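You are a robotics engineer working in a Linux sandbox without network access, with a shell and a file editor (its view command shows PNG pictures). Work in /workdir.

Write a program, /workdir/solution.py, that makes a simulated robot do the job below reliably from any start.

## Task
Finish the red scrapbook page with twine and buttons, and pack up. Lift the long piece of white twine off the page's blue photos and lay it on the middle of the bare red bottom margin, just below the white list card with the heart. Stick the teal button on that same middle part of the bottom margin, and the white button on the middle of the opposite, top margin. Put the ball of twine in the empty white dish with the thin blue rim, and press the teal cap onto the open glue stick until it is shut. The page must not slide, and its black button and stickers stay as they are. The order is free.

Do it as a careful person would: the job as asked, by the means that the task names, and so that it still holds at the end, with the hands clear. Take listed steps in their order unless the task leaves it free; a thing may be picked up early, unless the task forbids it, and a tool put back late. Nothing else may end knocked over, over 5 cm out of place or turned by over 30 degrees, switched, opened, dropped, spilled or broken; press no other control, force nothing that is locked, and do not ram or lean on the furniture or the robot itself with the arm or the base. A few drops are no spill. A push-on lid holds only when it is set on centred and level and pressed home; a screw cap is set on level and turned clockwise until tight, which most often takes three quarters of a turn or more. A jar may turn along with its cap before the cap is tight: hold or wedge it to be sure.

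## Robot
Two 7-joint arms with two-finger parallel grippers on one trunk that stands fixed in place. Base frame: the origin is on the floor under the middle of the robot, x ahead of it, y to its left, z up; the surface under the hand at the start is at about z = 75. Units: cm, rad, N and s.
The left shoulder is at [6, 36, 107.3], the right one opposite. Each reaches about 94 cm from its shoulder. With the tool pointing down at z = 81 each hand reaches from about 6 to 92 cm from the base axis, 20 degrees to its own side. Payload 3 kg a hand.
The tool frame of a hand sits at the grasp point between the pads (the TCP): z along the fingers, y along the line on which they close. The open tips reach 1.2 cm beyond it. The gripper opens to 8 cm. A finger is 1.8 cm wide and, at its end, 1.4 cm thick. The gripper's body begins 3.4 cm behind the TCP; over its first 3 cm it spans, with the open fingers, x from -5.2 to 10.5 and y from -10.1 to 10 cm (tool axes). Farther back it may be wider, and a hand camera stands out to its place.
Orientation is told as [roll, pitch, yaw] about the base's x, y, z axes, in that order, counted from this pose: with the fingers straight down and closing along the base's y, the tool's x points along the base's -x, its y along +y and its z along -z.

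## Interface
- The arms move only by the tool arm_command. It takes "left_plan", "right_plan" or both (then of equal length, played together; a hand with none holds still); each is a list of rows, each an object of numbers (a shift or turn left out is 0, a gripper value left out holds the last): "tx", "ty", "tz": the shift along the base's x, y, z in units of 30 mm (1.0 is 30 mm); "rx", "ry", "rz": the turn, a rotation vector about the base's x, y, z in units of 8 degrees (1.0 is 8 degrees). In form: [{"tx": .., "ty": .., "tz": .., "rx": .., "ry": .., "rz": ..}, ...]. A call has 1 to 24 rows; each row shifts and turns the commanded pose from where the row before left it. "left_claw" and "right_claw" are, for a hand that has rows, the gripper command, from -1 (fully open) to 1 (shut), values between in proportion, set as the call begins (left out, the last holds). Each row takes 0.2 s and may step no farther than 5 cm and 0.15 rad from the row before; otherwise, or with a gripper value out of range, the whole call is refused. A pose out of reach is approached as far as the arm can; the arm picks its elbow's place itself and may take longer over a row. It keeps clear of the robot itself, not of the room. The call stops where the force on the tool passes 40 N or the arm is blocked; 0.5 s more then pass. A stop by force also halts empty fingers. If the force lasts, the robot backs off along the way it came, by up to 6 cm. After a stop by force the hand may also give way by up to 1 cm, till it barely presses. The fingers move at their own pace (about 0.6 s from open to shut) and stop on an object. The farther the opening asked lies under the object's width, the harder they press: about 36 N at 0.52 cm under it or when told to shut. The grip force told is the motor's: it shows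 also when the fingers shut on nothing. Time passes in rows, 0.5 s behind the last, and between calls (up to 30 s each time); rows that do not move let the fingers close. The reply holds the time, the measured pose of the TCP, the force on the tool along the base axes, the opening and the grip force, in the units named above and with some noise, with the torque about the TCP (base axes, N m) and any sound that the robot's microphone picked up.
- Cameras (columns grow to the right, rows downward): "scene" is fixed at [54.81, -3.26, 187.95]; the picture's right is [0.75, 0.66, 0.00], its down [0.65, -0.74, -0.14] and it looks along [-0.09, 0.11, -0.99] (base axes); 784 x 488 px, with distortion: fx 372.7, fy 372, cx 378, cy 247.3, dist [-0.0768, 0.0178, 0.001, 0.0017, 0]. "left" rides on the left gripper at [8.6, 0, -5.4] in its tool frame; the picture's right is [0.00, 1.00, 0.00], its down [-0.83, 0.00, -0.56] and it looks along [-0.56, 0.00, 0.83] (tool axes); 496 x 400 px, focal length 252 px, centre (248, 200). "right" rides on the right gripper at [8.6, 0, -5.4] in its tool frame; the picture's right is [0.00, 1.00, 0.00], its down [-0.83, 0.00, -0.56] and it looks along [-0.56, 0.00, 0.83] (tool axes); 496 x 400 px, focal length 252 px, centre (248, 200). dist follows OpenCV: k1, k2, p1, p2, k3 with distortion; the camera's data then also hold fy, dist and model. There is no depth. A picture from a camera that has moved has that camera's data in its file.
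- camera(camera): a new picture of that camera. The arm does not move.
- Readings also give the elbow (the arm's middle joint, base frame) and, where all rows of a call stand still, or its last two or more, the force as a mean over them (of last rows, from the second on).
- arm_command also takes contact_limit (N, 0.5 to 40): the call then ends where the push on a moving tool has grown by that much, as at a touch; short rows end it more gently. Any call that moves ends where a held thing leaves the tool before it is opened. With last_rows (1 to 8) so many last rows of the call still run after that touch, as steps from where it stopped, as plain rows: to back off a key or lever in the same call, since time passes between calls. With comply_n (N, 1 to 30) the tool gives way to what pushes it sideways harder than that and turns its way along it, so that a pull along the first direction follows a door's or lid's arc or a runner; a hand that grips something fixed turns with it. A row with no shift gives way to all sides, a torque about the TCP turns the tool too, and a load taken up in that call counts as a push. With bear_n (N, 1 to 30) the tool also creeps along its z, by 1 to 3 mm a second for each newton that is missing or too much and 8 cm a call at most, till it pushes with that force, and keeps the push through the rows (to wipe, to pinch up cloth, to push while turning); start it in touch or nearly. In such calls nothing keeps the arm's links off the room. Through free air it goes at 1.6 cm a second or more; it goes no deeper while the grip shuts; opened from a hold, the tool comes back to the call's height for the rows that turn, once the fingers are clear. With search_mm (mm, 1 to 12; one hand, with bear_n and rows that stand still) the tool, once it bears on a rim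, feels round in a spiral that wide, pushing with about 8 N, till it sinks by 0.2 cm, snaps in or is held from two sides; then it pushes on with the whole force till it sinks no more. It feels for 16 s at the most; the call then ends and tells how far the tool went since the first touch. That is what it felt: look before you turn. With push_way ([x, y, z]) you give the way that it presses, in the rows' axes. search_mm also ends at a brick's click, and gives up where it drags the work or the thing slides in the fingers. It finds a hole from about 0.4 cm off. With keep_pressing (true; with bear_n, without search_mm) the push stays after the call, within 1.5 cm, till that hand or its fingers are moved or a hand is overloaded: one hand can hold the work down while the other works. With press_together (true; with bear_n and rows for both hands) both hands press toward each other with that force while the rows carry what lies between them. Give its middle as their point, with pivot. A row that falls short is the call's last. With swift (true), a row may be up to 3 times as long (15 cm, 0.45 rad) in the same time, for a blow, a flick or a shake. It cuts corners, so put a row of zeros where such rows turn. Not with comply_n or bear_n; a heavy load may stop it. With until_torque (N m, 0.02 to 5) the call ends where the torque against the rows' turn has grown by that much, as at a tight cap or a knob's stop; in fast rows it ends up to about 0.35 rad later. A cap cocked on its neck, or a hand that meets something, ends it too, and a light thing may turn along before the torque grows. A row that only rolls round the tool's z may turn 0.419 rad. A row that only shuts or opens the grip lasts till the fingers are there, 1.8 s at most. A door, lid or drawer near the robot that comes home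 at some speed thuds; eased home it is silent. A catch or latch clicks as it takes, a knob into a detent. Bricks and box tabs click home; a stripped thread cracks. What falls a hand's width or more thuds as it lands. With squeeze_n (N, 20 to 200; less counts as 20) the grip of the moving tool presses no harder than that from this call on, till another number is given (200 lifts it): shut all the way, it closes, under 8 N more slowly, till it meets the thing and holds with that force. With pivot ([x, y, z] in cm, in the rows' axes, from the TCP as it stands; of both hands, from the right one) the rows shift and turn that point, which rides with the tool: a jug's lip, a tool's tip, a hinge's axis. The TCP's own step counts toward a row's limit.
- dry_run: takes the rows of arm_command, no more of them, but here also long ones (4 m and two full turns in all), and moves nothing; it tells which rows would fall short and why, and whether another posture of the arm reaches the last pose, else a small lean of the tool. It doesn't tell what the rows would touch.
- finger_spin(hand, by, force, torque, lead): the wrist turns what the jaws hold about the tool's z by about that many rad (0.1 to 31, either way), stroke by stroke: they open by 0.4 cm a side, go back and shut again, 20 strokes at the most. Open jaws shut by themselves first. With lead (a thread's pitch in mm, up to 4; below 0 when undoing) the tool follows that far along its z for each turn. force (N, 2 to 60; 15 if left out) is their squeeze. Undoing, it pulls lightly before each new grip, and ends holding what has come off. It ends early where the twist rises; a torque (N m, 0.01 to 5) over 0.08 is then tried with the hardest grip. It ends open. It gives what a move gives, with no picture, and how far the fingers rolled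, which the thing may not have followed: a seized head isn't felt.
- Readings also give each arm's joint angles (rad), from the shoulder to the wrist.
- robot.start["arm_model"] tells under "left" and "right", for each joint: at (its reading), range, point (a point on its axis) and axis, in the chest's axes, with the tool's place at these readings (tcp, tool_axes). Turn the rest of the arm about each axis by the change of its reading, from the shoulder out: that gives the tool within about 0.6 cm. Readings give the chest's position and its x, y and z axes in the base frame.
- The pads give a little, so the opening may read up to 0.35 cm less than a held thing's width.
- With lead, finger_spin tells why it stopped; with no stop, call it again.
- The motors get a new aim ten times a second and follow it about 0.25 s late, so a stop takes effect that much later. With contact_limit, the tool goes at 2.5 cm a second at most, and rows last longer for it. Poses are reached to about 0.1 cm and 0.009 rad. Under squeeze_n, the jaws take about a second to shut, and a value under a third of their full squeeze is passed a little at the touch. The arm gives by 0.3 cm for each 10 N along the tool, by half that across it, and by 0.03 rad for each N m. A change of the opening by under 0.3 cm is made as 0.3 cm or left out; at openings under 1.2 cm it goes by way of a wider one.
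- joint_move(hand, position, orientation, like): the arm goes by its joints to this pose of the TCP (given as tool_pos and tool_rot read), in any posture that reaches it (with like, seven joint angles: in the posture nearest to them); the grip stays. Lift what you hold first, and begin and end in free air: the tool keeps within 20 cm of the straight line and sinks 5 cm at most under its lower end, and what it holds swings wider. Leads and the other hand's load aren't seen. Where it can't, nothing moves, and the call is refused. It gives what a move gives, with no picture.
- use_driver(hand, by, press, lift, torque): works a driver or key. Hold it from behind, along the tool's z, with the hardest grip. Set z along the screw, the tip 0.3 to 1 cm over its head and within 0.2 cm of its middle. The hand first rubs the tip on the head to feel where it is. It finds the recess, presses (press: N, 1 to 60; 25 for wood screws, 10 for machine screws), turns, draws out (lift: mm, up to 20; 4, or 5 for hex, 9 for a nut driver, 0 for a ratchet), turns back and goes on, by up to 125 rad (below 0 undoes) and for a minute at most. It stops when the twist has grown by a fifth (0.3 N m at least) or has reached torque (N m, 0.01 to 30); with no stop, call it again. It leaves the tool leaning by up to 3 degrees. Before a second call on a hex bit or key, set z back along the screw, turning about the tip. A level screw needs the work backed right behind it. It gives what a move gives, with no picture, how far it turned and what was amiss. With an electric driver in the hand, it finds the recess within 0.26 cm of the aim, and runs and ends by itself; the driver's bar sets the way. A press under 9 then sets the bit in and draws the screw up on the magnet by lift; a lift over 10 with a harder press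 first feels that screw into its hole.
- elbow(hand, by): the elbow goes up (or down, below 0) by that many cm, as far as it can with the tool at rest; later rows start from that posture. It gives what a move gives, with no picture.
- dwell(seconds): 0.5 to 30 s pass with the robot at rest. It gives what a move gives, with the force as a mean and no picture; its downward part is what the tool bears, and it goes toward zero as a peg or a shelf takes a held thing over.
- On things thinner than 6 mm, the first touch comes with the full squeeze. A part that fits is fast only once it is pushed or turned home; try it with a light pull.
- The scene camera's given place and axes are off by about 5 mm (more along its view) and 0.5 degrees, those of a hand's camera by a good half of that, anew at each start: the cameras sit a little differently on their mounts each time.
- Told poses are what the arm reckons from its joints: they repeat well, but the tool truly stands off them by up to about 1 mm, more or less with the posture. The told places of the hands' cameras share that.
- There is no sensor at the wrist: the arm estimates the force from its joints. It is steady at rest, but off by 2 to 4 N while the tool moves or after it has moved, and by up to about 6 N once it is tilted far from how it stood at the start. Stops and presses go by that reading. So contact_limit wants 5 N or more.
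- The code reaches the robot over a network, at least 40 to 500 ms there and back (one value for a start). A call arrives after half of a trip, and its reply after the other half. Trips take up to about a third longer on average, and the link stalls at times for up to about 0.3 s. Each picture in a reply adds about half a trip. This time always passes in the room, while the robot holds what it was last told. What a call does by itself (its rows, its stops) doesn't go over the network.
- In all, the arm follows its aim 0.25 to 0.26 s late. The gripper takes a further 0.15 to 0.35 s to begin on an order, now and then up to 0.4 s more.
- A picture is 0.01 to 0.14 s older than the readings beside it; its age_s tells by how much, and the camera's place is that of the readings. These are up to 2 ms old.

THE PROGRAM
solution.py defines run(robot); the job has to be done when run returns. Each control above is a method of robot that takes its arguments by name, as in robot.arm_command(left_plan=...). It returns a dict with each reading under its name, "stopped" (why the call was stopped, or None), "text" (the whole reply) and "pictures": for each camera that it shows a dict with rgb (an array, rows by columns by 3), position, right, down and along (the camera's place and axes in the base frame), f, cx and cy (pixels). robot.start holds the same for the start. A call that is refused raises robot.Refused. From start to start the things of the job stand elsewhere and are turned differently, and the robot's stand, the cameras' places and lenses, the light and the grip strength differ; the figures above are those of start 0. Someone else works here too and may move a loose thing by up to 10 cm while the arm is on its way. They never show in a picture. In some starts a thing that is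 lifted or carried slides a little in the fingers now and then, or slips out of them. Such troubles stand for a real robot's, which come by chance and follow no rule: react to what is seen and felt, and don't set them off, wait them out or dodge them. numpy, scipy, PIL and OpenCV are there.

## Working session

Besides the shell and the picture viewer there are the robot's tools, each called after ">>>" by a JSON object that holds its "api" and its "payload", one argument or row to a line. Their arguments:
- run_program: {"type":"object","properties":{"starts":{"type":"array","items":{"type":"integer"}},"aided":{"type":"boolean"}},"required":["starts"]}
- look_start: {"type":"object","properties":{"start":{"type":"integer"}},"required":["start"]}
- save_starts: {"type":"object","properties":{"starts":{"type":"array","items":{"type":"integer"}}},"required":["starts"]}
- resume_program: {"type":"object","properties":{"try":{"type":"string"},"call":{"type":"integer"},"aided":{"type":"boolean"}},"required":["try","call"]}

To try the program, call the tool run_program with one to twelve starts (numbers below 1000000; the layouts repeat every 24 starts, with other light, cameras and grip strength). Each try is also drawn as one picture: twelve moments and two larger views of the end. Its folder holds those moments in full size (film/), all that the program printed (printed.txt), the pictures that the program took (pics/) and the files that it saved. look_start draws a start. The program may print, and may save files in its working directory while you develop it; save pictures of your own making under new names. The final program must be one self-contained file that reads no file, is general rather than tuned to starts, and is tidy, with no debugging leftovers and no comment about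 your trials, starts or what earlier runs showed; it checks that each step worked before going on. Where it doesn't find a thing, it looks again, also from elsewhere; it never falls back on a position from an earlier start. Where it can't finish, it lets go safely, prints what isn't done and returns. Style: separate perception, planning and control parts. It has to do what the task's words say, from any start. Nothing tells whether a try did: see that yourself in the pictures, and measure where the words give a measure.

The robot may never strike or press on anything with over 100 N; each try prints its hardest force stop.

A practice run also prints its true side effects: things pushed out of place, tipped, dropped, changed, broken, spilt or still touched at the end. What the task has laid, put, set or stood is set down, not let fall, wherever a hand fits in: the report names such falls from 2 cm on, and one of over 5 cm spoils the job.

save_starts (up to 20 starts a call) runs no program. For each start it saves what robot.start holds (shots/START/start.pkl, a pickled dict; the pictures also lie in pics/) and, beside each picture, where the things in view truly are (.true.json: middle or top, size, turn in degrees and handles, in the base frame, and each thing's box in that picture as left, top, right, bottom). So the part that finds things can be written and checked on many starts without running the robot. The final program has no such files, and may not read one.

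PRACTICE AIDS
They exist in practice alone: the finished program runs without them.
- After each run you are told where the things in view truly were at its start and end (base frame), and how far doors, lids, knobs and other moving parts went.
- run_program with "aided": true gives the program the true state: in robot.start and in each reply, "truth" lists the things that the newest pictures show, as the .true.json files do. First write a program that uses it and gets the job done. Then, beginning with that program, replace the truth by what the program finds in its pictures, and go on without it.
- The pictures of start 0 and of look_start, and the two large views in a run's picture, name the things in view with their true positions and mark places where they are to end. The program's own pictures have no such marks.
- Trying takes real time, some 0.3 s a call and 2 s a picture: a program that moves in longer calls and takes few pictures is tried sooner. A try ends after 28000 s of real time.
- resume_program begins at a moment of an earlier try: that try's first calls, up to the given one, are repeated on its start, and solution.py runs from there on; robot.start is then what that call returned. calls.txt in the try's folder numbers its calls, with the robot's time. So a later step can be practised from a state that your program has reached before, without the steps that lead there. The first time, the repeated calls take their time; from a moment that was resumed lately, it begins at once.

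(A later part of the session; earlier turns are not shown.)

```bash
cd /workdir && cat src/2_page.py src/4_control.py
```

```text
# ======================================================================================
# Perception: the page and the twine
# ======================================================================================

class Page:
    """Where the page lies. Its own axes point to its top and to its left."""

    def __init__(self, middle, angle):
        self.middle, self.angle = np.asarray(middle, float), wrapped(angle)
        self.axes = heading(angle + np.array([0, np.pi / 2]))

    def place(self, local):
        return self.middle + np.asarray(local) @ self.axes

    def local(self, xy):
        return (np.asarray(xy)[..., :2] - self.middle) @ self.axes.T

    def outside(self, patch, xy):
        """How far places lie outside a patch; below 0 inside it."""
        return (np.abs(self.local(xy) - patch.middle) - patch.half).max(axis=-1)

    def covers(self, xy):
        return np.abs(self.local(xy)).max(axis=-1) < PAGE_HALF

    def level(self, xy):
        """The height of the topmost layer of paper at these places, or of the table."""
        return np.max([np.where(self.outside(patch, xy) < 0, top, TABLE) for patch, top in LAYERS], axis=0)


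def find_page(view):
    """The middle of the largest red area, and the page if that area is all of it."""
    chart = Chart(view, view.origin[:2], 45, TABLE, 8)
    red = ((chart.blur(redness(chart.colour), 0.1) > 0.2) * chart.seen).astype(np.uint8)
    red = cv2.morphologyEx(red, cv2.MORPH_CLOSE, np.ones((5, 5)))
    _, labels, stats, _ = cv2.connectedComponentsWithStats(red)
    if len(stats) < 2 or stats[1:, cv2.CC_STAT_AREA].max() < 40 * chart.scale ** 2:
        return None, None
    cells = np.argwhere(labels == 1 + stats[1:, cv2.CC_STAT_AREA].argmax())
    middle, size, degrees = cv2.minAreaRect(cells.astype(np.float32))
    middle = chart.place(middle)
    if np.abs(np.array(size) / chart.scale - 2 * PAGE_HALF).max() > 0.9:
        return middle, None
    pale = (saturation(chart.colour) < 0.15) * chart.colour.min(axis=-1) * chart.seen
    ways = [Page(middle, np.radians(degrees) + quarter * np.pi / 2) for quarter in range(4)]
    return middle, max(ways, key=lambda page: pale[page.outside(LIST_CARD, chart.places) < 0].mean())


def paleness(chart):
    """High on white, low on all that is dark or coloured."""
    return np.minimum(chart.colour.min(axis=-1), 1.5)


def ridges(chart, image, count=16):
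    """For so many directions, how far a line as thin as twine stands out of the image."""
    reach = int(0.5 * chart.scale)
    places = np.moveaxis(np.mgrid[-reach:reach + 1, -reach:reach + 1], 0, -1) / chart.scale
    layers = []
    for along in heading(np.arange(count) * np.pi / count):
        across = np.array([-along[1], along[0]])
        stroke = np.exp(-0.5 * ((places @ along / 0.2) ** 2 + (places @ across / 0.04) ** 2))
        smooth = cv2.filter2D(image, -1, (stroke / stroke.sum()).astype(np.float32))
        sides = np.maximum(chart.shifted(smooth, 0.27 * across), chart.shifted(smooth, -0.27 * across))
        layers.append((smooth - sides) * chart.seen)
    return np.array(layers)


def follow_ridge(chart, evidence, known, angle, length):
    """Extends the line `known` (cells) from its last cell, for as long as that pays."""
    width = 150
    turns = np.array([0, -0.07, 0.07, -0.16, 0.16, -0.27, 0.27, -0.4, 0.4])
    paths, angles, gains = known[None], np.array([angle]), np.zeros(1)
    best, best_gain = known, 0.0
    for _ in range(int(length / TRACE_STEP)):
        parent = np.repeat(np.arange(len(paths)), len(turns))
        turn = np.tile(turns, len(paths))
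        angles = angles[parent] + turn
        tips = paths[parent, -1] + TRACE_STEP * chart.scale * heading(angles)
        rows, columns = np.clip(np.round(tips), 0, np.array(evidence.shape[1:]) - 1).astype(int).T
        layer = np.round(angles / np.pi * len(evidence)).astype(int) % len(evidence)
        value = np.where(distance(np.c_[rows, columns], tips) < 1, evidence[layer, rows, columns], -1)
        if paths.shape[1] > 5:
            retraced = distance(paths[parent, :-5], tips[:, None]).min(axis=1) < 0.22 * chart.scale
            value = np.where(retraced, np.minimum(value, 0), value)
        gains = gains[parent] + value - 0.25 - 2.0 * turn ** 2
        order = np.argsort(-gains)
        _, first = np.unique(np.c_[rows // 2, columns // 2, layer][order], axis=0, return_index=True)
        keep = order[np.sort(first)[:width]]
        paths = np.concatenate([paths[parent[keep]], tips[keep, None]], axis=1)
        angles, gains = angles[keep], gains[keep]
        if gains[0] > best_gain:
            best, best_gain = paths[0], gains[0]
        elif gains[0] < best_gain - 4:
            break
    return best, best_gain


def trace_twine(chart, evidence, allowed):
    """The best line of at most the twine's length that starts in the allowed cells, or None."""
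    strength = chart.blur(evidence.max(axis=0), 0.05) * allowed
    best, best_gain = None, 0.0
    for cell, _ in chart.peaks(strength, 0.4, apart=2.0, most=8):
        angle = evidence[(slice(None), *cell)].argmax() * np.pi / len(evidence)
        line, ahead = follow_ridge(chart, evidence, np.array([cell], float), angle, TWINE_LENGTH)
        rest = TWINE_LENGTH + 1.0 - TRACE_STEP * len(line)
        line, behind = follow_ridge(chart, evidence, line[::-1], angle + np.pi, rest)
        if ahead + behind > best_gain:
            best, best_gain = chart.place(line), ahead + behind
    return best if best_gain > 15 else None


def find_twine_on_photos(view, page):
    """The twine's line where it lies on the photos, whose straight borders are left out."""
    chart = Chart(view, page.place(PHOTOS.middle), PHOTOS.half + 4, TABLE + 0.5, 20, page.axes)
    pale = paleness(chart)
    straight = np.maximum(*(cv2.morphologyEx(cv2.dilate(pale, np.ones((3, 3))), cv2.MORPH_OPEN,
                                             np.ones(shape)) for shape in ((1, 91), (201, 1))))
    layers = ridges(chart, pale - np.minimum(pale, straight))
    blue = chart.ring_mean(chart.colour[..., 2] > 2 * chart.colour[..., 0], 0.3, 0.6) > 0.7
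    allowed = blue & (page.outside(PHOTOS, chart.places) < 0)
    if not allowed.any():
        return None
    contrast = max(np.percentile(layers.max(axis=0)[allowed], 99), 0.15)
    white = np.percentile(pale[allowed], 99)
    too_dark = ramp(pale, 0.65 * white, 0.35 * white)
    return trace_twine(chart, np.clip(layers / (0.7 * contrast), 0, 1) - 2 * too_dark, allowed)


def page_chart(view, page, patch):
    """A patch of the page with all that is near it."""
    return Chart(view, page.place(patch.middle), np.maximum(patch.half + 5, (9, 13)), TABLE + 0.2, 20,
                 page.axes)


def drift(chart, before):
    """How far the print in a chart lies from that in an earlier one, along the chart's axes.

    Gives None if the two do not match.
    """
    reach = int(1.5 * chart.scale)
    new, old = ((c.blur(c.light, 0.08) - c.blur(c.light, 0.5)) * cv2.erode(c.seen, np.ones((21, 21)))
                for c in (chart, before))
    match = cv2.matchTemplate(new, old[reach:-reach, reach:-reach], cv2.TM_CCORR_NORMED)
    match = cv2.resize(match, None, fx=5, fy=5, interpolation=cv2.INTER_CUBIC)
    peak = np.array(np.unravel_index(match.argmax(), match.shape))
    return ((peak - 2) / 5 - reach) / chart.scale if match.max() > 0.4 else None


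def find_laid_twine(chart, before):
    """The twine's line in a chart, told from the print by a chart of the same place without it."""
    offset = drift(chart, before)
    if offset is None:
        return None
    pale, old = paleness(chart), chart.shifted(paleness(before), -offset)
    seen = chart.seen * (chart.shifted(before.seen, -offset) > 0.99)
    old = old * np.exp(chart.blur(cv2.medianBlur(
        np.uint8(np.clip(128 + 100 * np.log((pale + 0.05) / (old + 0.05)), 0, 255)), 31
    ).astype(np.float32) - 128, 0.3) / 100)
    change = (pale - old) * seen
    white = np.percentile(old[seen > 0], 90)
    room = chart.blur(np.maximum(white - old, 0), 0.05)
    lighter = ridges(chart, change) / (0.45 * room + 0.03 * white)
    rough, printed = (np.abs(image - chart.blur(image, 0.15)) for image in (change, old))
    roughened = chart.blur(rough, 0.07) / (0.02 * white + 0.6 * chart.blur(printed, 0.15))
    on_white = ramp(room, 0.3 * white, 0.15 * white)
    evidence = np.clip(lighter, 0, 1) * (1 - on_white) + np.clip(roughened - 0.4, 0, 0.8) * on_white
    missing = ramp(change / (room + 0.01), 0.3, 0.1) * (1 - on_white) * seen
    return trace_twine(chart, evidence - 1.5 * missing, 1 - on_white)


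# ======================================================================================
# Control
# ======================================================================================

class Trouble(Exception):
    """A step did not go as planned; it may be tried again."""


class Arm:
    """One arm with its gripper and camera.

    Rows are steps from the pose last commanded, so the arm keeps `base`, where it takes that
    pose to be. `aim` is where the hand is meant to be.
    """

    FAST, CARRY, SLOW, CREEP = 4.5, 2.0, 0.7, 0.07      # cm a row

    def __init__(self, robot, side):
        self.robot, self.side, self.reading = robot, side, robot.start
        model = robot.start["arm_model"][side]
        self.reach = Reach(np.add(robot.start["chest position"], model["point"][0]), model["range"][-1])
        self.easy_posture = model["at"]
        self.aim = self._rebase()
        seat = self.aim.xyz + tool_axes(self.base_rotation) @ HandCamera.SEAT
        self.camera = HandCamera(np.array(robot.start["pictures"][side]["position"]) - seat)

    def read(self, name):
        return np.array(self.reading[f"{self.side}_{name}"], float)

    @property
    def opening(self):
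        return float(self.read("grip_width"))

    def _rebase(self):
        """Goes on from the pose that the arm reads, and gives it."""
        self.base_rotation = Rotation.from_euler("xyz", self.read("tool_rot"))
        matrix = self.base_rotation.as_matrix()
        self.base = self.reach.unwound(Pose(self.read("tool_pos"), np.arctan2(-matrix[0, 1], matrix[1, 1]),
                                            np.arctan2(-matrix[2, 0], matrix[2, 2])))
        return self.base

    def _steps(self, poses, pace, turn):
        return [step for a, b in zip((self.base, *poses), poses) for step in a.steps_to(b, pace, turn)]

    def _rows(self, steps):
        rows, xyz, rotation = [], self.base.xyz, self.base_rotation
        for pose in steps:
            shift = (pose.xyz - xyz) / 3
            spin = np.degrees((pose.rotation * rotation.inv()).as_rotvec()) / 8
            rows.append(dict(zip(("tx", "ty", "tz", "rx", "ry", "rz"), map(float, (*shift, *spin)))))
            xyz, rotation = pose.xyz, pose.rotation
        return rows

    def _call(self, control, **arguments):
        try:
            return control(**arguments)
        except self.robot.Refused as refusal:
            raise Trouble(f"the robot refused: {refusal}") from refusal

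    def _command(self, rows, **options):
        self.reading = self._call(self.robot.arm_command, **{f"{self.side}_plan": rows}, **options)
        return self.reading["stopped"]

    def _follow(self, poses, pace, rest, **options):
        """Plays the rows through these poses. Gives why it was stopped, or None."""
        steps = self._steps(poses, pace, 0.14 if pace >= self.CARRY else 0.08) + [poses[-1]] * rest
        for first in range(0, len(steps), 24):
            part = steps[first:first + 24]
            stopped = self._command(self._rows(part), **options)
            if stopped or distance(self.read("tool_pos"), part[-1].xyz) > 1.5:
                self.aim = self._rebase()
                return stopped or "it fell short"
            self.aim, self.base, self.base_rotation = part[-1], part[-1], part[-1].rotation
        return None

    def reaches(self, *poses):
        """Whether the arm can go through these poses from where it is."""
        rows = self._rows(self._steps(poses, 40.0, 0.7)[:24])
        return "fall short" not in self._call(self.robot.dry_run, **{f"{self.side}_plan": rows})["text"]

    def move(self, *poses, pace=FAST, **options):
        """Moves through poses in free air, and settles at the last."""
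        stopped = self._follow(poses, pace, 2, **options)
        stands = self._rebase()
        turned = (self.base_rotation * self.aim.rotation.inv()).magnitude()
        if stopped or distance(stands.xyz, self.aim.xyz) > 0.5 or turned > 0.05:
            self.aim = stands
            raise Trouble(f"the {self.side} hand did not get to {np.round(poses[-1].xyz, 1)}: "
                          f"{stopped or 'it fell short'}")

    def travel(self, goal):
        """Goes to a pose; unless that is close, by way of the safe height."""
        start = self.aim
        if distance(start.xyz, goal.xyz) < 1.5 and abs(goal.yaw - start.yaw) < 0.1:
            return self.move(goal, pace=self.SLOW)
        up, over = (pose.at_height(max(pose.xyz[2], SAFE_HEIGHT)) for pose in (start, goal))
        return self.move(up, *self.reach.swing(up, over), goal)

    def descend(self, pose):
        """Goes down to a pose among things, ready to stop at a touch."""
        self.move(pose, pace=0.4, contact_limit=8.0)

    def lower_to_touch(self, lowest):
        """Creeps down till it touches. Gives the TCP's height then, or None."""
        stopped = self._follow([self.aim.at_height(lowest)], self.CREEP, 0, contact_limit=5.0)
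        return float(self.aim.xyz[2]) if stopped else None

    def press(self, force, **options):
        """Presses straight down for a moment on what it touches. Gives the TCP's height then."""
        self._command([{}] * 8, bear_n=force, push_way=[0.0, 0.0, -1.0], **options)
        self.aim = self._rebase()
        return float(self.aim.xyz[2])

    def back_off(self, height):
        """Rises by about so much after a touch or a push."""
        self._follow([self.aim.raised(height)], self.SLOW, 2)
        self.aim = self._rebase()

    def go_to_rest(self):
        """Goes to the pose of rest; from a twisted posture, by the joints."""
        rest = self.reach.rest_pose()
        try:
            self.travel(rest)
        except Trouble:
            self.back_off(max(rest.xyz[2] - self.aim.xyz[2], 0.5))
            self.reading = self._call(self.robot.joint_move, hand=self.side, position=rest.xyz.tolist(),
                                      orientation=[0.0, 0.0, 0.0], like=self.easy_posture)
            self.aim = self._rebase()

    def grip(self, opening, squeeze=200):
        """Sets the fingers and gives the opening that they come to."""
        self._command([{}], squeeze_n=squeeze, **{f"{self.side}_claw": float(1 - 2 * opening / OPEN)})
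        return self.opening

    def picture(self):
        return self._call(self.robot.camera, camera=self.side)["pictures"][self.side]

    def look(self):
        return View(self.picture(), self.camera, self.opening)
```

```bash
cd /workdir && cat src/3_plan.py
```

```text
# ======================================================================================
# Planning
# ======================================================================================

class Pose(namedtuple("Pose", "xyz yaw tilt")):
    """A pose of a hand whose fingers close along a level line.

    The camera is on the side opposite to the heading `yaw`; `tilt` leans the tips toward it.
    """

    @property
    def rotation(self):
        return Rotation.from_euler("yz", [self.tilt, self.yaw])

    @property
    def axes(self):
        return tool_axes(self.rotation)

    def at_height(self, height):
        return self._replace(xyz=at(self.xyz, height))

    def over(self, xy):
        return self._replace(xyz=at(xy, self.xyz[2]))

    def shifted(self, by):
        return self.over(self.xyz[:2] + by)

    def raised(self, by):
        return self._replace(xyz=self.xyz + by * UP)

    def steps_to(self, goal, pace, turn):
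        """The poses on the straight way to a goal, no more than a pace and a turn apart."""
        angle = np.hypot(goal.yaw - self.yaw, goal.tilt - self.tilt)
        count = int(np.ceil(max(distance(self.xyz, goal.xyz) / pace, angle / turn, 1)))
        return [Pose(*(a + (b - a) * k / count for a, b in zip(self, goal))) for k in range(1, count + 1)]


SAFE_HEIGHT = TABLE + 15.0      # with the TCP this high, the hand passes over all that is in its way
LEVEL_VIEW = 0.6                # the tilt at which the camera looks straight down


class Reach:
    """Where an arm gets to, reckoned from the place of its wrist and the roll of its hand."""

    NEAREST, FARTHEST = 22.0, 70.3          # from the shoulder to the wrist
    WRIST_BEHIND, WRIST_ASIDE = 20.7, 8.8   # from the TCP to the wrist
    UPPER_ARM, FOREARM, KINK = 32.7, 39.3, 0.21     # the forearm's axis dips by KINK under its line
    ACROSS = 24.0                           # how far the hand may go on the other arm's side

    def __init__(self, shoulder, roll_range):
        self.shoulder, self.side = shoulder, np.sign(shoulder[1])
        self.roll_middle, self.roll_half = -np.mean(roll_range), np.ptp(roll_range) / 2

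    def azimuth(self, xy):
        return np.arctan2(xy[1] - self.shoulder[1], xy[0] - self.shoulder[0])

    def span(self, xy):
        return distance(xy[:2], self.shoulder[:2])

    def unwound(self, pose):
        """The same pose with its yaw counted so that the wrist can roll there."""
        middle = self.azimuth(pose.xyz) + self.roll_middle
        return pose._replace(yaw=middle + wrapped(pose.yaw - middle))

    def slack(self, pose):
        """About how many cm a pose lies within the arm's reach; below 0 out of it."""
        fingers = pose.axes[:, 2]
        flange = pose.xyz - self.WRIST_BEHIND * fingers - self.shoulder
        aside = flange - (flange @ fingers) * fingers
        wrist = flange - self.WRIST_ASIDE * aside / np.linalg.norm(aside)
        stretch = np.linalg.norm(wrist)
        roll = abs(pose.yaw - self.azimuth(pose.xyz) - self.roll_middle)
        return min(stretch - self.NEAREST, self.FARTHEST - stretch, 12 * (self._bend(wrist, fingers) - 0.1),
                   20 * (self.roll_half - 0.3 - roll), self.side * pose.xyz[1] + self.ACROSS)

    def _bend(self, wrist, fingers):
        """How far the hand is bent down from the forearm. A straight wrist would flip over."""
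        stretch, level = np.linalg.norm(wrist), np.linalg.norm(wrist[:2])
        cosine = (stretch ** 2 + self.FOREARM ** 2 - self.UPPER_ARM ** 2) / (2 * stretch * self.FOREARM)
        pitch = np.arctan2(wrist[2], level) - np.arccos(min(cosine, 1.0)) - self.KINK
        return np.append(np.sin(pitch) * wrist[:2] / level, -np.cos(pitch)) @ fingers

    def slack_above(self, pose):
        """The least slack on the way straight up from a pose to the safe height."""
        return min(self.slack(pose.at_height(z)) for z in np.linspace(pose.xyz[2], SAFE_HEIGHT, 3))

    def swing(self, start, goal):
        """The poses on an arc round the shoulder from one pose to another."""
        ends = np.array([(self.span(p.xyz), self.azimuth(p.xyz), p.xyz[2], p.yaw, p.tilt)
                         for p in (start, goal)])
        count = int(np.ceil(np.abs((ends[1] - ends[0])[[1, 3]] / (0.3, 0.42)).max() + 1e-6))
        return [self.within(Pose(at(self.shoulder[:2] + span * heading(azimuth), z), yaw, tilt))
                for span, azimuth, z, yaw, tilt in np.linspace(*ends, count + 1)[1:-1]] + [goal]

    def within(self, pose):
        """The pose, moved toward or away from the shoulder as far as it takes to be in reach."""
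        outward = heading(self.azimuth(pose.xyz))
        return max((pose.shifted(by * outward) for by in sorted(range(-16, 17), key=abs)),
                   key=lambda option: min(self.slack(option), 0.7))

    def viewpoint(self, xy, height, along=None):
        """A pose that has the camera that high, looking straight down on a place or near it.

        If it can, the hand lies along the given heading, either way.
        """
        inward = -heading(self.azimuth(xy))
        for back in np.arange(0, 40, 2.0):
            rated = []
            for turn in wrapped(np.arange(16) * np.pi / 8):
                yaw = self.azimuth(xy) + turn
                pose = Pose(at(xy + back * inward + 0.08 * height * heading(yaw), TABLE + height),
                            yaw, LEVEL_VIEW)
                pose = self.unwound(pose._replace(xyz=pose.xyz - pose.axes @ HandCamera.SEAT))
                awry = 0.0 if along is None else abs(np.sin(yaw - along))
                rated.append((min(self.slack_above(pose), 3.0) - 0.3 * abs(turn) - awry, pose))
            merit, pose = max(rated, key=lambda pair: pair[0])
            if merit > 0.5:
                break
        return pose

    def rest_pose(self):
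        return Pose(self.shoulder + (32.0, 14.0 * self.side, 1.0), 0.0, 0.0)


Obstacle = namedtuple("Obstacle", "xy radius top")      # an upright cylinder on the table


def box_points(*sides):
    return np.array(list(itertools.product(
        *(np.linspace(low, high, int(np.ceil((high - low) / 1.2)) + 1) for low, high in sides))))


HAND_BODY = np.vstack([box_points(*box) for box in (
    ((-1.9, 1.9), (-10.1, 10.1), (-5.0, -3.4)), ((-3.1, 3.1), (-10.1, 10.1), (-10.7, -5.5)),
    ((-5.2, -2.9), (-1.6, 1.6), (-8.3, -4.3)), ((-4.5, 4.5), (-4.5, 4.5), (-14.0, -10.7)),
    ((7.0, 10.7), (-1.9, 1.9), (-8.6, -4.7)), ((3.0, 8.0), (-1.0, 1.0), (-10.0, -7.0)))])
FINGER = np.vstack([box_points((-0.9, 0.9), (0.0, 1.4), (-0.5, TIP)),
                    box_points((-1.2, 1.2), (0.0, 2.7), (-3.4, -0.8))])


def hand_points(opening):
    """Points (tool axes) that fill the hand."""
    finger = FINGER + (0, opening / 2, 0)
    return np.vstack([HAND_BODY, finger, finger * (1, -1, 1)])


def clearance(pose, points, obstacles):
    """The least gap between obstacles and points that ride with the hand."""
    points = pose.xyz + points @ pose.axes.T
    return min((np.maximum(distance(points[:, :2], o.xy) - o.radius, points[:, 2] - o.top).min()
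                for o in obstacles), default=np.inf)


def tip_depth(tilt):
    """How far the lowest edge of the fingertips lies under the TCP."""
    return TIP * np.cos(tilt) + 0.9 * abs(np.sin(tilt))


def fingertips_on(point, yaw, tilt):
    """The pose that has the lowest part of the fingertips on a point."""
    pose = Pose(point + tip_depth(tilt) * UP, yaw, tilt)
    return pose.shifted(-(pose.axes @ (-0.75 * min(tilt / 0.4, 1), 0, TIP))[:2])


# How each thing is held: the opening to go round it, the squeeze, the opening that it reads
# when held, and how far it is lifted at the least.
Grasp = namedtuple("Grasp", "opening squeeze width lift")
GRASPS = {
    "ball": Grasp(OPEN, 20, 6.3, 4.0),
    "cap": Grasp(4.6, 25, 2.4, 9.4),
    "teal button": Grasp(4.0, 25, 2.2, 2.0),
    "white button": Grasp(4.6, 25, 2.9, 2.0),
}
HOVER = {"ball": 6.0, "cap": 5.0, "teal button": 5.0, "white button": 5.0}
CAP_HOLD = 3.0          # the TCP's height over the foot of the held cap
TIP_GAP = 0.08          # the fingertips' height over the foot of a held button


def holding_pose(name, foot, yaw, tilt):
    """The pose of a hand that holds a thing whose foot has its middle at that point."""
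    if name == "cap":
        return Pose(foot + CAP_HOLD * UP, yaw, tilt)
    if name == "ball":
        pose = Pose(foot + SIZES["ball"].height / 2 * UP, yaw, tilt)
        return pose._replace(xyz=pose.xyz - 0.85 * pose.axes[:, 2])
    return fingertips_on(foot + TIP_GAP * UP, yaw, tilt)


def best_hold(reach, name, spots, tilt, obstacles):
    """The best pose of that tilt to hold a thing at one of the spots, with its merit.

    A spot is a foot, what it costs to use it, and the yaw that suits it (None: any).
    """
    points, best = hand_points(GRASPS[name].opening), (-np.inf, None, None)
    for foot, cost, suits in spots:
        for turn in np.arange(24) * np.pi / 12:
            pose = reach.unwound(holding_pose(name, foot, reach.azimuth(foot) + turn, tilt))
            slack = reach.slack_above(pose)
            merit = 0.35 * min(slack, 2.5) - cost - 0.1 * abs(wrapped(turn)) - 0.3 * tilt * abs(np.sin(turn))
            if suits is not None:
                merit -= 0.5 * abs(np.sin(pose.yaw - suits))
            if slack > 0 and merit + 2 > best[0]:
                room = clearance(pose, points, obstacles)
                if room > 0.2 and merit + min(room, 2) > best[0]:
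                    best = merit + min(room, 2), pose, foot
    return best


Transfer = namedtuple("Transfer", "side pick place goal")


def plan_transfers(reaches, name, foot, spots, pick_obstacles, place_obstacles):
    """Ways to take a thing upright from where it stands to one of the spots, the best first."""
    rated = []
    for (side, reach), tilt in itertools.product(reaches.items(), (0.0, 0.3, 0.45, 0.6, 0.7)):
        first, pick, _ = best_hold(reach, name, [(foot, 0.0, None)], tilt, pick_obstacles)
        if pick is not None:
            second, place, goal = best_hold(reach, name, spots, tilt, place_obstacles)
            if place is not None:
                hides_stick = name == "cap" and tilt > 0.5
                merit = first + second - 2.0 * tilt - 0.01 * reach.span(foot) - 3.0 * hides_stick
                rated.append((merit, Transfer(side, pick, place, goal)))
    return [transfer for _, transfer in sorted(rated, key=lambda pair: -pair[0])]


def carry_route(reach, name, start, goal, pick, obstacles):
    """The lowest clear way for a held thing, from over one pose to over another."""
    radius = SIZES[name].radius
    foot = pick.xyz - holding_pose(name, np.zeros(3), pick.yaw, pick.tilt).xyz
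    rim = (at(foot[:2] + radius * compass(16), foot[2]) - pick.xyz) @ pick.axes
    points = np.vstack([hand_points(2 * radius), rim])
    for height in np.arange(pick.xyz[2] + GRASPS[name].lift, SAFE_HEIGHT + 4):
        route = [start.at_height(height)] + reach.swing(start.at_height(height), goal.at_height(height))
        poses = [pose for a, b in zip(route, route[1:]) for pose in a.steps_to(b, 1.5, 0.15)]
        ends = min(clearance(pose, points, obstacles) for pose in (route[0], route[-1]))
        if min(clearance(pose, points, obstacles) for pose in poses) >= min(1.5, ends) - 1e-6:
            break
    return route


def top_margin_spots(page):
    """The middle of the top margin and, for an arm that does not reach it, places near it."""
    offsets = [(0, 0)] + [(-0.3 * step, side * step) for step in (0.7, 1.4, 2.0, 2.6, 3.2, 3.8)
                          for side in (-1, 1)]
    return [(at(page.place(TOP_MARGIN.middle + offset), PAGE_TOP), 1.2 * abs(offset[1]), None)
            for offset in offsets]


def button_spot(page, twine):
    """The most central place on the bottom margin that the twine leaves for the teal button.

    Gives the place and the gap there between the button and the twine.
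    """
    radius = SIZES["teal button"].radius
    offsets = np.array(list(itertools.product(
        *(np.linspace(-half, half, 41) for half in BOTTOM_MARGIN.half - (radius - 0.2, radius)))))
    places = page.place(BOTTOM_MARGIN.middle + offsets)
    gaps = distance(places[:, None], twine[None]).min(axis=1) - radius - 0.1
    best = (4 * np.minimum(gaps, 0.35) - np.linalg.norm(offsets / BOTTOM_MARGIN.half, axis=1)).argmax()
    return places[best], gaps[best]


# The twine is springy and keeps its bends: a long straight leg and a hook. Taken by the hook and
# drawn along as it is let down, it comes to lie in that shape again, its leg along the margin.
# Each row: how far from the hook's end it is taken, how far along the margin it is drawn, where it
# is let go (across and along, from the margin's middle), and its heading there on the page.
LAYS = np.array([(2.4, 5.0, 1.2, 1.8, -1.6), (6.8, 2.0, 0.7, 3.8, -1.0)])
LAY_START = (-0.9, -9.0)
FROM_END = 2.4
PINCH_OPENING = 1.0
PINCH_TIP = box_points((-0.8, 0.8), (0.4, 2.0), (TIP, TIP))


def hook_last(twine):
    """The twine's line from its straight leg to its hook; and 1 if that curls right, else -1."""
    leg = min(int(9.0 / TRACE_STEP), len(twine) - 1)
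    if distance(twine[0], twine[leg]) < distance(twine[-1], twine[-1 - leg]):
        twine = twine[::-1]
    angles = np.unwrap(np.arctan2(*np.diff(twine[::3], axis=0).T[::-1]))
    return twine, 1 if angles[-3:].mean() < angles[:3].mean() else -1


def pinches(page, twine, obstacles):
    """Where both fingertips get down to the paper that the twine lies on, clear of all else.

    Gives the point's index and the pose there.
    """
    for index in range(4, len(twine) - 4):
        xy, along = twine[index - 2:index + 3].mean(axis=0), twine[index + 4] - twine[index - 4]
        level = page.level(xy)
        pose = Pose(at(xy, level + TIP), np.arctan2(along[1], along[0]), 0.0)
        tips = pose.xyz + np.array([PINCH_TIP, PINCH_TIP * (1, -1, 1)]) @ pose.axes.T
        lengthwise, aside = np.abs((twine - xy) @ pose.axes[:2, :2]).T
        if ((page.level(tips).max(axis=1) == level).all()
                and min(page.outside(patch, tips).min() for patch in KEEP_OFF) > 0.1
                and not ((lengthwise < 1.0) & (aside > 0.4) & (aside < 2.1)).any()
                and clearance(pose, hand_points(PINCH_OPENING), obstacles) > 0.2):
            yield index, pose


def lay_route(page, from_end, curl):
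    """The poses that lay the hanging twine along the bottom margin."""
    drawn, across, along, angle = (np.interp(from_end, LAYS[:, 0], column) for column in LAYS.T[1:])
    hanging = TWINE_LENGTH - from_end - 3.0
    stations = ((*LAY_START, hanging + 2.0), (*LAY_START, hanging), (LAY_START[0] + 0.5, drawn, 3.5),
                (across, along, 0.7), (across, along, 0.25))
    return [Pose(at(page.place(BOTTOM_MARGIN.middle + (up, curl * left)), TABLE + TIP + height),
                 page.angle + curl * angle, 0.0) for up, left, height in stations]


def twine_side(reaches, page):
    """The arm that gets both to the photos and along the bottom margin."""
    def slack(side):
        places = [page.place(PHOTOS.middle)] + [pose.xyz for pose in lay_route(page, FROM_END, 1)]
        return min(reaches[side].slack(Pose(at(xy, TABLE + TIP), reaches[side].azimuth(xy), 0.0))
                   for xy in places)

    return max(("right", "left"), key=lambda side: min(slack(side), 2.0))


def either_way(reach, poses, obstacles):
    """These poses, or all of them half a turn round, whichever suits the arm; None if neither does."""
    def merit(way):
        room = min(clearance(pose, hand_points(PINCH_OPENING), obstacles) for pose in way)
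        return min(*map(reach.slack_above, way), 4 * (room - 0.2))

    best = max(([reach.unwound(pose._replace(yaw=pose.yaw + turn)) for pose in poses]
                for turn in (0, np.pi)), key=merit)
    return best if merit(best) > 0 else None


def plan_lay(reach, page, twine, obstacles):
    """The pose that pinches the twine and the poses that then lay it, or None."""
    twine, curl = hook_last(twine)
    options = [((len(twine) - 1 - index) * TRACE_STEP, pose) for index, pose in pinches(page, twine, obstacles)]
    ways = (either_way(reach, [pose] + lay_route(page, from_end, curl), obstacles)
            for from_end, pose in sorted(options, key=lambda option: abs(option[0] - FROM_END)))
    return next(filter(None, ways), None)


def twine_give(twine, index, stiffness=400.0):
    """How each point of the lying twine follows fingers that shift (x, y) and turn one of them.

    The twine bends so as to drag little over the paper. The result is points by 2 by 3.
    """
    count = len(twine)
    swings = (twine[:, None] - twine[None])[..., ::-1] * (-1, 1)        # of a point, about a point
    away = np.arange(count) - index
    beyond = (away[:, None] * away[None] > away[None] ** 2) & (np.abs(away[None]) * TRACE_STEP > 0.7)
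    bending = (swings * beyond[..., None]).transpose(0, 2, 1).reshape(2 * count, count)
    rigid = np.dstack([np.tile(np.eye(2), (count, 1, 1)), swings[:, index]]).reshape(2 * count, 3)
    bends = np.linalg.solve(bending.T @ bending + stiffness * np.eye(count), -bending.T @ rigid)
    return (rigid + bending @ bends).reshape(count, 2, 3)


def untidiness(page, twines, spot):
    """How far lines stray from the bottom margin, and into the room for the button at a spot."""
    beyond = np.abs(page.local(twines) - BOTTOM_MARGIN.middle) - (BOTTOM_MARGIN.half - 0.4)
    stray = np.linalg.norm(np.maximum(beyond, 0) * (1.0, 0.6), axis=-1)
    crowding = np.maximum(SIZES["teal button"].radius + 0.45 - distance(twines, spot), 0)
    return stray.mean(axis=-1) + 0.2 * stray.max(axis=-1) + 0.3 * crowding.max(axis=-1)


def twine_is_on_margin(page, twine, share):
    """Whether that share of the twine, and its middle, lie on the bottom margin."""
    return (page.outside(BOTTOM_MARGIN, twine.mean(axis=0)) < -0.8
            and (page.outside(BOTTOM_MARGIN, twine) < 0.1).mean() >= share)


def twine_is_tidy(page, twine):
    return (twine_is_on_margin(page, twine, 0.8) and page.covers(twine).mean() > 0.95
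            and button_spot(page, twine)[1] > 0.15)


def plan_nudge(reach, page, twine, obstacles):
    """The two poses between which a short move tidies the twine most, or None if none helps."""
    steps = np.arange(-3.0, 3.1, 0.4)
    moves = np.array([(*(shift @ page.axes), turn) for shift in itertools.product(steps, steps)
                      for turn in (-0.5, -0.25, 0.0, 0.25, 0.5)])
    effort = 0.02 * np.linalg.norm(moves * (1, 1, 3), axis=1)
    spot = button_spot(page, twine)[0]
    best, least = None, untidiness(page, twine, spot) - 0.02
    for index, pose in list(pinches(page, twine, obstacles))[::2]:
        moved = twine + np.einsum("pij,mj->mpi", twine_give(twine, index), moves)
        costs = untidiness(page, moved, spot) + effort
        if costs.min() < least:
            *shift, turn = moves[costs.argmin()]
            way = either_way(reach, [pose, pose.shifted(shift)._replace(yaw=pose.yaw + turn)], obstacles)
            if way and abs(way[1].yaw - way[0].yaw) < np.pi:
                best, least = way, costs.min()
    return best
```

```bash
cd /workdir && cat src/5_job.py
```

```text
# ======================================================================================
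# The job
# ======================================================================================

class Job:
    """Keeps what is known of the table, and does the steps."""

    TRIES = 4
    NUDGES = 3
    SURVEY = {"left": ((38, 45), (54, 45), (54, 18), (38, 18)),
              "right": ((38, -8), (54, -8), (54, -32), (38, -32))}

    def __init__(self, robot):
        self.arms = {side: Arm(robot, side) for side in ("left", "right")}
        self.reaches = {side: arm.reach for side, arm in self.arms.items()}
        self.working = None     # the arm that is not at rest
        self.held = None        # the name of the thing in its hand, and the pose that picked it
        self.places = {}        # where each loose thing was last seen
        self.page = None
        self.page_home = None   # where its middle was first seen
        self.earlier = {}       # charts of parts of the page from before the twine was moved
        self.twine = None       # the twine's line as last seen
        self.laid = {}          # how each button was brought to its margin
        self.pressed = set()

    # ---- getting about

    def use(self, side):
        """Gives that arm, with the other one out of its way."""
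        if self.working is not self.arms[side]:
            self.rest()
        self.working = self.arms[side]
        return self.working

    def rest(self):
        for arm in self.arms.values():
            if distance(arm.aim.xyz, arm.reach.rest_pose().xyz) > 2:
                arm.go_to_rest()
        self.working = None

    def arm_for(self, xy):
        if self.working and self.working.reach.side * xy[1] > -10:
            return self.working
        return self.use("left" if xy[1] > 5 else "right")

    def obstacles(self, *without):
        tops = {"ball": DISH_FLOOR + SIZES["ball"].height}
        if "cap" not in self.places:
            tops["stick"] = TABLE + CAP_SEAT + SIZES["cap"].height
        return [Obstacle(xy, SIZES[name].radius + 0.1, tops.get(name, TABLE + SIZES[name].height))
                for name, xy in self.places.items() if name not in without]

    def foot(self, name):
        """The middle of a thing's underside, where it was last seen."""
        xy = self.places[name]
        if name == "ball" and distance(xy, self.places.get("dish", np.inf)) < 3:
            return at(xy, DISH_FLOOR)
        return at(xy, PAGE_TOP if self.page and self.page.covers(xy) else TABLE)

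    # ---- looking

    def look_down_on(self, xy, height, arm=None, along=None):
        arm = arm or self.arm_for(xy)
        arm.travel(arm.reach.viewpoint(xy, height, along))
        if arm.opening < OPEN - 0.5:
            arm.grip(OPEN)
        return arm.look()

    def survey(self):
        """Views of the near part of the table, for which the cameras are calibrated."""
        views = []
        for side, stands in self.SURVEY.items():
            arm, pictures = self.use(side), []
            arm.grip(OPEN)
            for xy in stands:
                arm.travel(arm.reach.viewpoint(np.array(xy), 30))
                pictures.append(arm.picture())
            arm.camera.calibrate(pictures)
            views += [View(picture, arm.camera, OPEN) for picture in pictures]
        return views

    def note(self, names, views):
        """Notes where the views show these things."""
        for name in names:
            self.places.pop(name, None)
            xy = most_agreed([s for view in views for s in find(name, view, view.origin[:2], 28)])
            if xy is not None:
                self.places[name] = xy

    def search(self, name):
        """Looks for a thing round where it was last seen, and then all over."""
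        if name in self.places:
            last = self.places[name]
            self.note([name], [self.look_down_on(np.maximum(last + offset, (28, -np.inf)), 26)
                               for offset in ((-4, 0), (3, 7), (3, -7))])
        if name not in self.places:
            self.note([name], self.survey())
        if name not in self.places:
            raise Trouble(f"the {name} is not to be seen")

    def inspect(self, name):
        """Looks at a thing from close above, and searches for it if it is not there."""
        for _ in range(3):
            if name in self.places:
                aside = (3, 6) if name == "stick" else (0, 0)       # its glue hides its neck from above
                view = self.look_down_on(self.places[name] + aside, 14 + SIZES[name].height)
                seen = find(name, view, self.places[name], 3.0, self.foot(name)[2])
                if seen:
                    self.places[name] = seen[0].xy
                    return
            self.search(name)
        raise Trouble(f"the {name} does not show from close by")

    def page_view(self, page, patch):
        arm = self.use(twine_side(self.reaches, page))
        return self.look_down_on(page.place(patch.middle), 18, arm, page.angle)

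    def locate_page(self):
        """Finds the page from high above, and then its exact place from close by."""
        near = np.array([68.0, 0.0])
        for offset in ((0, 0), (0, 0), (-6, 4), (-6, -4), (0, 18), (0, -18)):
            overview = self.look_down_on(near + offset, 40)
            middle, page = find_page(overview)
            if page:
                break
            near = near if middle is None else middle
        else:
            raise Trouble("the page is not to be seen")
        view = self.page_view(page, BOTTOM_MARGIN)
        shift = drift(*(page_chart(each, page, BOTTOM_MARGIN) for each in (view, overview)))
        if shift is None:
            raise Trouble("the page does not show from close by")
        self.page = Page(page.place(shift), page.angle)
        if self.page_home is None:
            self.page_home = self.page.middle
            self.earlier["margin"] = page_chart(view, self.page, BOTTOM_MARGIN)
        return view

    def track_page(self):
        """Makes sure of the page's place. Gives a view of its bottom margin."""
        if self.page is None:
            return self.locate_page()
        view = self.page_view(self.page, BOTTOM_MARGIN)
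        shift = drift(page_chart(view, self.page, BOTTOM_MARGIN), self.earlier["margin"])
        if shift is None:
            return self.locate_page()
        self.page = Page(self.page.place(shift), self.page.angle)
        return view

    def page_has_stayed(self):
        self.track_page()
        return distance(self.page.middle, self.page_home) < 1.0

    # ---- picking, carrying and setting down

    def choose_transfer(self, name, spots, target):
        transfers = plan_transfers(self.reaches, name, self.foot(name), spots,
                                   self.obstacles(name), self.obstacles(name, target))
        for transfer in transfers[:4]:
            arm = self.use(transfer.side)
            hover = transfer.pick.raised(HOVER[name])
            arm.travel(hover)
            above = transfer.place.at_height(SAFE_HEIGHT)
            if arm.reaches(transfer.pick, hover, *arm.reach.swing(hover, above), transfer.place):
                return transfer
        raise Trouble(f"no hand can take the {name} to its place")

    def approach(self, name, spots, target):
        """Hovers over a thing till two looks agree on its place. Gives the way to take it."""
        transfer, steady = None, False
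        for _ in range(10):
            if name not in self.places:
                self.search(name)
            if transfer is None:
                transfer, steady = self.choose_transfer(name, spots, target), False
                self.working.grip(GRASPS[name].opening)
            arm, expected = self.working, self.places[name]
            seen = find(name, arm.look(), expected, 2.0, self.foot(name)[2])
            if not seen:
                self.search(name)
                transfer = None
                continue
            self.places[name], shift = seen[0].xy, seen[0].xy - expected
            transfer = transfer._replace(pick=transfer.pick.shifted(shift))
            if steady and np.linalg.norm(shift) < 0.15:
                return transfer
            arm.travel(transfer.pick.raised(HOVER[name]))
            transfer, steady = transfer if np.linalg.norm(shift) < 1 else None, True
        raise Trouble(f"the {name} was not seen at rest")

    def holds(self, name):
        return abs(self.working.opening - GRASPS[name].width) < 0.25 * GRASPS[name].width

    def pick_up(self, name, spots, target=None):
        """Takes a thing and carries it over the best of the spots. Gives the way chosen."""
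        transfer = self.approach(name, spots, target)
        arm, pick = self.working, transfer.pick
        if name.endswith("button"):
            arm.descend(pick.raised(1.0))
            touch = arm.lower_to_touch(pick.xyz[2] - 0.6)
            if touch is None or touch > pick.xyz[2] + 0.25:
                raise Trouble(f"the fingertips did not come down beside the {name}")
            arm.back_off(TIP_GAP)
        else:
            arm.descend(pick)
        arm.grip(0.0, GRASPS[name].squeeze)
        if not self.holds(name):
            raise Trouble(f"the fingers shut to {arm.opening:.1f} cm, not on the {name}")
        self.held = name, pick
        self.carry(transfer.place, target)
        return transfer

    def carry(self, goal, target=None):
        arm, (name, pick) = self.working, self.held
        route = carry_route(arm.reach, name, arm.aim, goal, pick, self.obstacles(name, target))
        arm.move(route[0], pace=arm.SLOW)
        if self.holds(name):
            arm.move(*route[1:], pace=arm.CARRY)
        if not self.holds(name):
            raise Trouble(f"the {name} slipped out of the fingers")

    def set_down(self, height):
        """Lowers the held thing till it bears, which is expected at that height of the TCP."""
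        arm = self.working
        if arm.aim.xyz[2] > height + 2.5:
            arm.descend(arm.aim.at_height(height + 2.0))
        touch = arm.lower_to_touch(height - 1.0)
        if touch is None:
            raise Trouble(f"the {self.held[0]} met nothing to stand on")
        return touch

    def let_go(self):
        arm, (name, _) = self.working, self.held
        arm.grip(min(arm.opening + 1.0, OPEN) if name.endswith("button") else GRASPS[name].opening)
        self.held, self.places[name] = None, arm.aim.xyz[:2]
        arm.move(arm.aim.raised(HOVER[name]), pace=arm.SLOW)

    def put_back(self):
        """Sets down what the hand still holds, where it was picked up."""
        if self.held and self.holds(self.held[0]):
            pick = self.held[1]
            self.carry(pick)
            self.set_down(pick.xyz[2])
            self.let_go()

    def withdraw(self):
        """Lets go, low over what is under the hand, and takes the hand up."""
        arm = self.working
        if arm is None:
            return
        if self.held:
            if self.holds(self.held[0]):
                arm.lower_to_touch(self.held[1].xyz[2] - 0.5)
            self.places[self.held[0]], self.held = arm.aim.xyz[:2], None
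        arm.grip(min(arm.opening + 1.0, OPEN))
        arm.back_off(max(SAFE_HEIGHT - arm.aim.xyz[2], 1.0))

    # ---- the ball

    def ball_is_packed(self):
        if "dish" not in self.places:
            return False
        view = self.look_down_on(self.places["dish"], 24)
        dish = find_dish(view, self.places["dish"], 11, least_seen=0.6, empty=False)
        ball = dish and find("ball", view, dish[0].xy, 2.0, DISH_FLOOR)
        if ball:
            self.places.update(dish=dish[0].xy, ball=ball[0].xy)
        return bool(ball)

    def pack_ball(self):
        self.inspect("dish")
        transfer = self.pick_up("ball", [(at(self.places["dish"], DISH_FLOOR), 0.0, None)], "dish")
        arm = self.working
        view = arm.look()
        ball = arm.aim.xyz + transfer.goal - transfer.place.xyz
        view.hide(cylinder(ball, UP, SIZES["ball"].radius, 0.5, SIZES["ball"].height - 0.5))
        seen = find_dish(view, ball[:2], 3.0, least_seen=0.3)
        if not seen:
            raise Trouble("the dish is not under the ball")
        self.places["dish"] = seen[0].xy
        arm.travel(arm.aim.shifted(seen[0].xy - ball[:2]))
        self.set_down(transfer.place.xyz[2])
        self.let_go()

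    # ---- the glue stick

    def stick_is_shut(self):
        if "stick" not in self.pressed:
            return False
        view = self.look_down_on(self.places["stick"] + (3, 6), 24)
        seen = [s for s in find_upright(SHUT_STICK_SHAPE, view, self.places["stick"], 11) if s.score > 0.75]
        if seen:
            self.places["stick"] = max(seen, key=lambda s: s.score).xy
        return bool(seen)

    def line_up_cap(self):
        """Brings the held cap close over the stick. Gives the TCP's height when it is home."""
        arm, foot = self.working, -CAP_HOLD * UP
        for count in range(8):
            view = arm.look()
            cap = find_held_cap(view, view.tcp + foot)
            if cap is None:
                raise Trouble("the cap does not show between the fingers")
            foot = cap - view.tcp
            view.hide(cylinder(cap, UP, SIZES["cap"].radius + 0.05, 0.0, SIZES["cap"].height))
            seen = find("stick", view, cap[:2], 3.0)
            if not seen:
                raise Trouble("the stick is not under the cap")
            self.places["stick"] = seen[0].xy
            miss = seen[0].xy - cap[:2]
            if count and np.linalg.norm(miss) < 0.05 + 0.02 * count:
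                return TABLE + CAP_SEAT - foot[2]
            arm.travel(arm.aim.shifted(miss).at_height(TABLE + SIZES["stick"].height + 1.3 - foot[2]))
        raise Trouble("the cap did not come to rest over the stick")

    def shut_stick(self):
        self.pressed.discard("stick")
        self.inspect("stick")
        self.pick_up("cap", [(at(self.places["stick"], TABLE + CAP_SEAT), 0.0, None)], "stick")
        arm = self.working
        home = self.line_up_cap()
        touch = arm.lower_to_touch(home - 0.5)
        if touch is not None and home + 0.8 < touch < home + 1.6:      # its rim stands on the neck
            touch = arm.press(15.0, search_mm=2.0)
        if touch is None or touch > home + 0.8:
            raise Trouble("the cap did not go over the neck of the stick")
        if arm.press(15.0) > home + 0.3:
            raise Trouble("the cap did not go home")
        arm.back_off(0.7)
        self.let_go()
        self.places.pop("cap")
        self.pressed.add("stick")

    # ---- the twine

    def find_twine(self):
        """Looks for the twine where the page has changed, and else on the photos."""
        self.twine = None
        view = self.track_page()
        if "photos" in self.earlier:
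            self.twine = find_laid_twine(page_chart(view, self.page, BOTTOM_MARGIN), self.earlier["margin"])
        if self.twine is None:
            view = self.page_view(self.page, PHOTOS)
            chart = page_chart(view, self.page, PHOTOS)
            if "photos" in self.earlier:
                self.twine = find_laid_twine(chart, self.earlier["photos"])
            if self.twine is None:
                self.twine = find_twine_on_photos(view, self.page)
            self.earlier.setdefault("photos", chart)
        if self.twine is None:
            raise Trouble("the twine is not to be seen")
        return self.twine

    def pinch(self, pose):
        """Takes the twine between the fingertips."""
        arm = self.working
        arm.travel(pose.raised(2.5))
        arm.grip(PINCH_OPENING)
        arm.descend(pose.raised(0.7))
        touch = arm.lower_to_touch(pose.xyz[2] - 0.5)
        if touch is None or touch > pose.xyz[2] + 0.3:
            raise Trouble("the fingertips did not come down beside the twine")
        arm.grip(0.0)

    def release_twine(self):
        self.working.grip(PINCH_OPENING)
        self.working.back_off(3.0)

    def carry_twine(self):
        """Lifts the twine whole and lays it along the bottom margin."""
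        arm = self.working
        way = plan_lay(arm.reach, self.page, self.twine, self.obstacles())
        if way is None:
            raise Trouble("the fingers do not get at the twine")
        pinch, over, *laying = way
        self.pinch(pinch)
        arm.move(pinch.at_height(over.xyz[2]), pace=1.5)
        arm.move(over, pace=arm.CARRY)
        arm.move(*laying, pace=arm.SLOW)
        self.release_twine()

    def nudge_twine(self, start, goal):
        """Moves a part of the twine a little way, close above the page."""
        self.pinch(start)
        self.working.move(start.raised(0.5), goal.raised(0.5), goal.raised(0.25), pace=0.4)
        self.release_twine()

    def twine_is_laid(self):
        twine = self.find_twine()
        return twine_is_on_margin(self.page, twine, 0.7)

    def lay_twine(self):
        twine = self.find_twine()
        if self.page.outside(BOTTOM_MARGIN, twine).mean() > 0.5:
            self.carry_twine()
            twine = self.find_twine()
        for _ in range(self.NUDGES):
            if twine_is_tidy(self.page, twine) or self.page.outside(BOTTOM_MARGIN, twine).mean() > 0.5:
                return
            way = plan_nudge(self.working.reach, self.page, twine, self.obstacles())
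            if way is None:
                return
            self.nudge_twine(*way)
            twine = self.find_twine()

    # ---- the buttons

    def button_lies_on(self, name, margin):
        """Looks for a button where it was laid, and tells whether it is on its margin."""
        if name not in self.laid:
            return False
        transfer = self.laid[name]
        arm = self.use(transfer.side)
        for height in (HOVER[name], HOVER[name] + 4):
            arm.travel(transfer.place.raised(height))
            arm.grip(GRASPS[name].opening)
            seen = find(name, arm.look(), transfer.goal[:2], 3.0, PAGE_TOP)
            if seen:
                self.places[name] = seen[0].xy
                return self.page.outside(margin, seen[0].xy) < -0.2
        return False

    def button_is_stuck(self, name, margin):
        return name in self.pressed and self.button_lies_on(name, margin)

    def lay_button(self, name, margin):
        if margin is TOP_MARGIN:
            spots = top_margin_spots(self.page)
        else:
            xy = (self.page.place(margin.middle) if self.twine is None
                  else button_spot(self.page, self.twine)[0])
            spots = [(at(xy, PAGE_TOP), 0.0, self.page.angle)]
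        transfer = self.pick_up(name, spots)
        self.set_down(transfer.place.xyz[2])
        self.let_go()
        self.laid[name] = transfer

    def stick_button(self, name, margin):
        self.pressed.discard(name)
        if self.page is None:
            self.locate_page()
        if not self.button_lies_on(name, margin):
            self.laid.pop(name, None)
            self.lay_button(name, margin)
            if not self.button_lies_on(name, margin):
                raise Trouble(f"the {name} does not lie on its margin")
        arm = self.working
        top = fingertips_on(at(self.places[name], PAGE_TOP + SIZES[name].height), arm.aim.yaw, arm.aim.tilt)
        arm.grip(0.0)
        arm.descend(top.raised(1.0))
        if arm.lower_to_touch(top.xyz[2] - 0.8) is None:
            raise Trouble(f"the fingertips did not meet the {name}")
        arm.press(10.0)
        arm.back_off(4.0)
        self.pressed.add(name)

    # ---- all of it

    def safely(self, aim, action):
        """Gives what an action gives, or False after trouble, with the hands made safe."""
        try:
            return action()
        except Trouble as trouble:
            print(f"To {aim}: {trouble}.")
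        for remedy in (self.put_back, self.withdraw, self.rest):
            try:
                remedy()
            except Trouble as trouble:
                print(f"In getting clear: {trouble}.")
        return False

    def attempt(self, aim, do, is_done):
        """Does a step till it is seen to be done. Tells whether it is."""
        for _ in range(self.TRIES):
            self.safely(aim, do)
            if self.safely(aim, is_done):
                return True
        return False

    def run(self):
        steps = [("put the ball in the dish", self.pack_ball, self.ball_is_packed),
                 ("shut the glue stick", self.shut_stick, self.stick_is_shut),
                 ("lay the twine", self.lay_twine, self.twine_is_laid)]
        steps += [(f"stick on the {name}", partial(self.stick_button, name, margin),
                   partial(self.button_is_stuck, name, margin))
                  for name, margin in (("teal button", BOTTOM_MARGIN), ("white button", TOP_MARGIN))]
        self.safely("look over the table", lambda: self.note(SIZES, self.survey()))
        for step in steps:
            self.attempt(*step)
        undone = [aim for aim, do, is_done in steps[::-1]
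                  if not (self.safely(aim, is_done) or self.attempt(aim, do, is_done))]
        if not self.safely("check the page", self.page_has_stayed):
            undone.append("keep the page from sliding")
        self.safely("take the hands away", self.rest)
        print("Not done: " + "; ".join(undone) + "." if undone else "All done.")


def run(robot):
    Job(robot).run()
```

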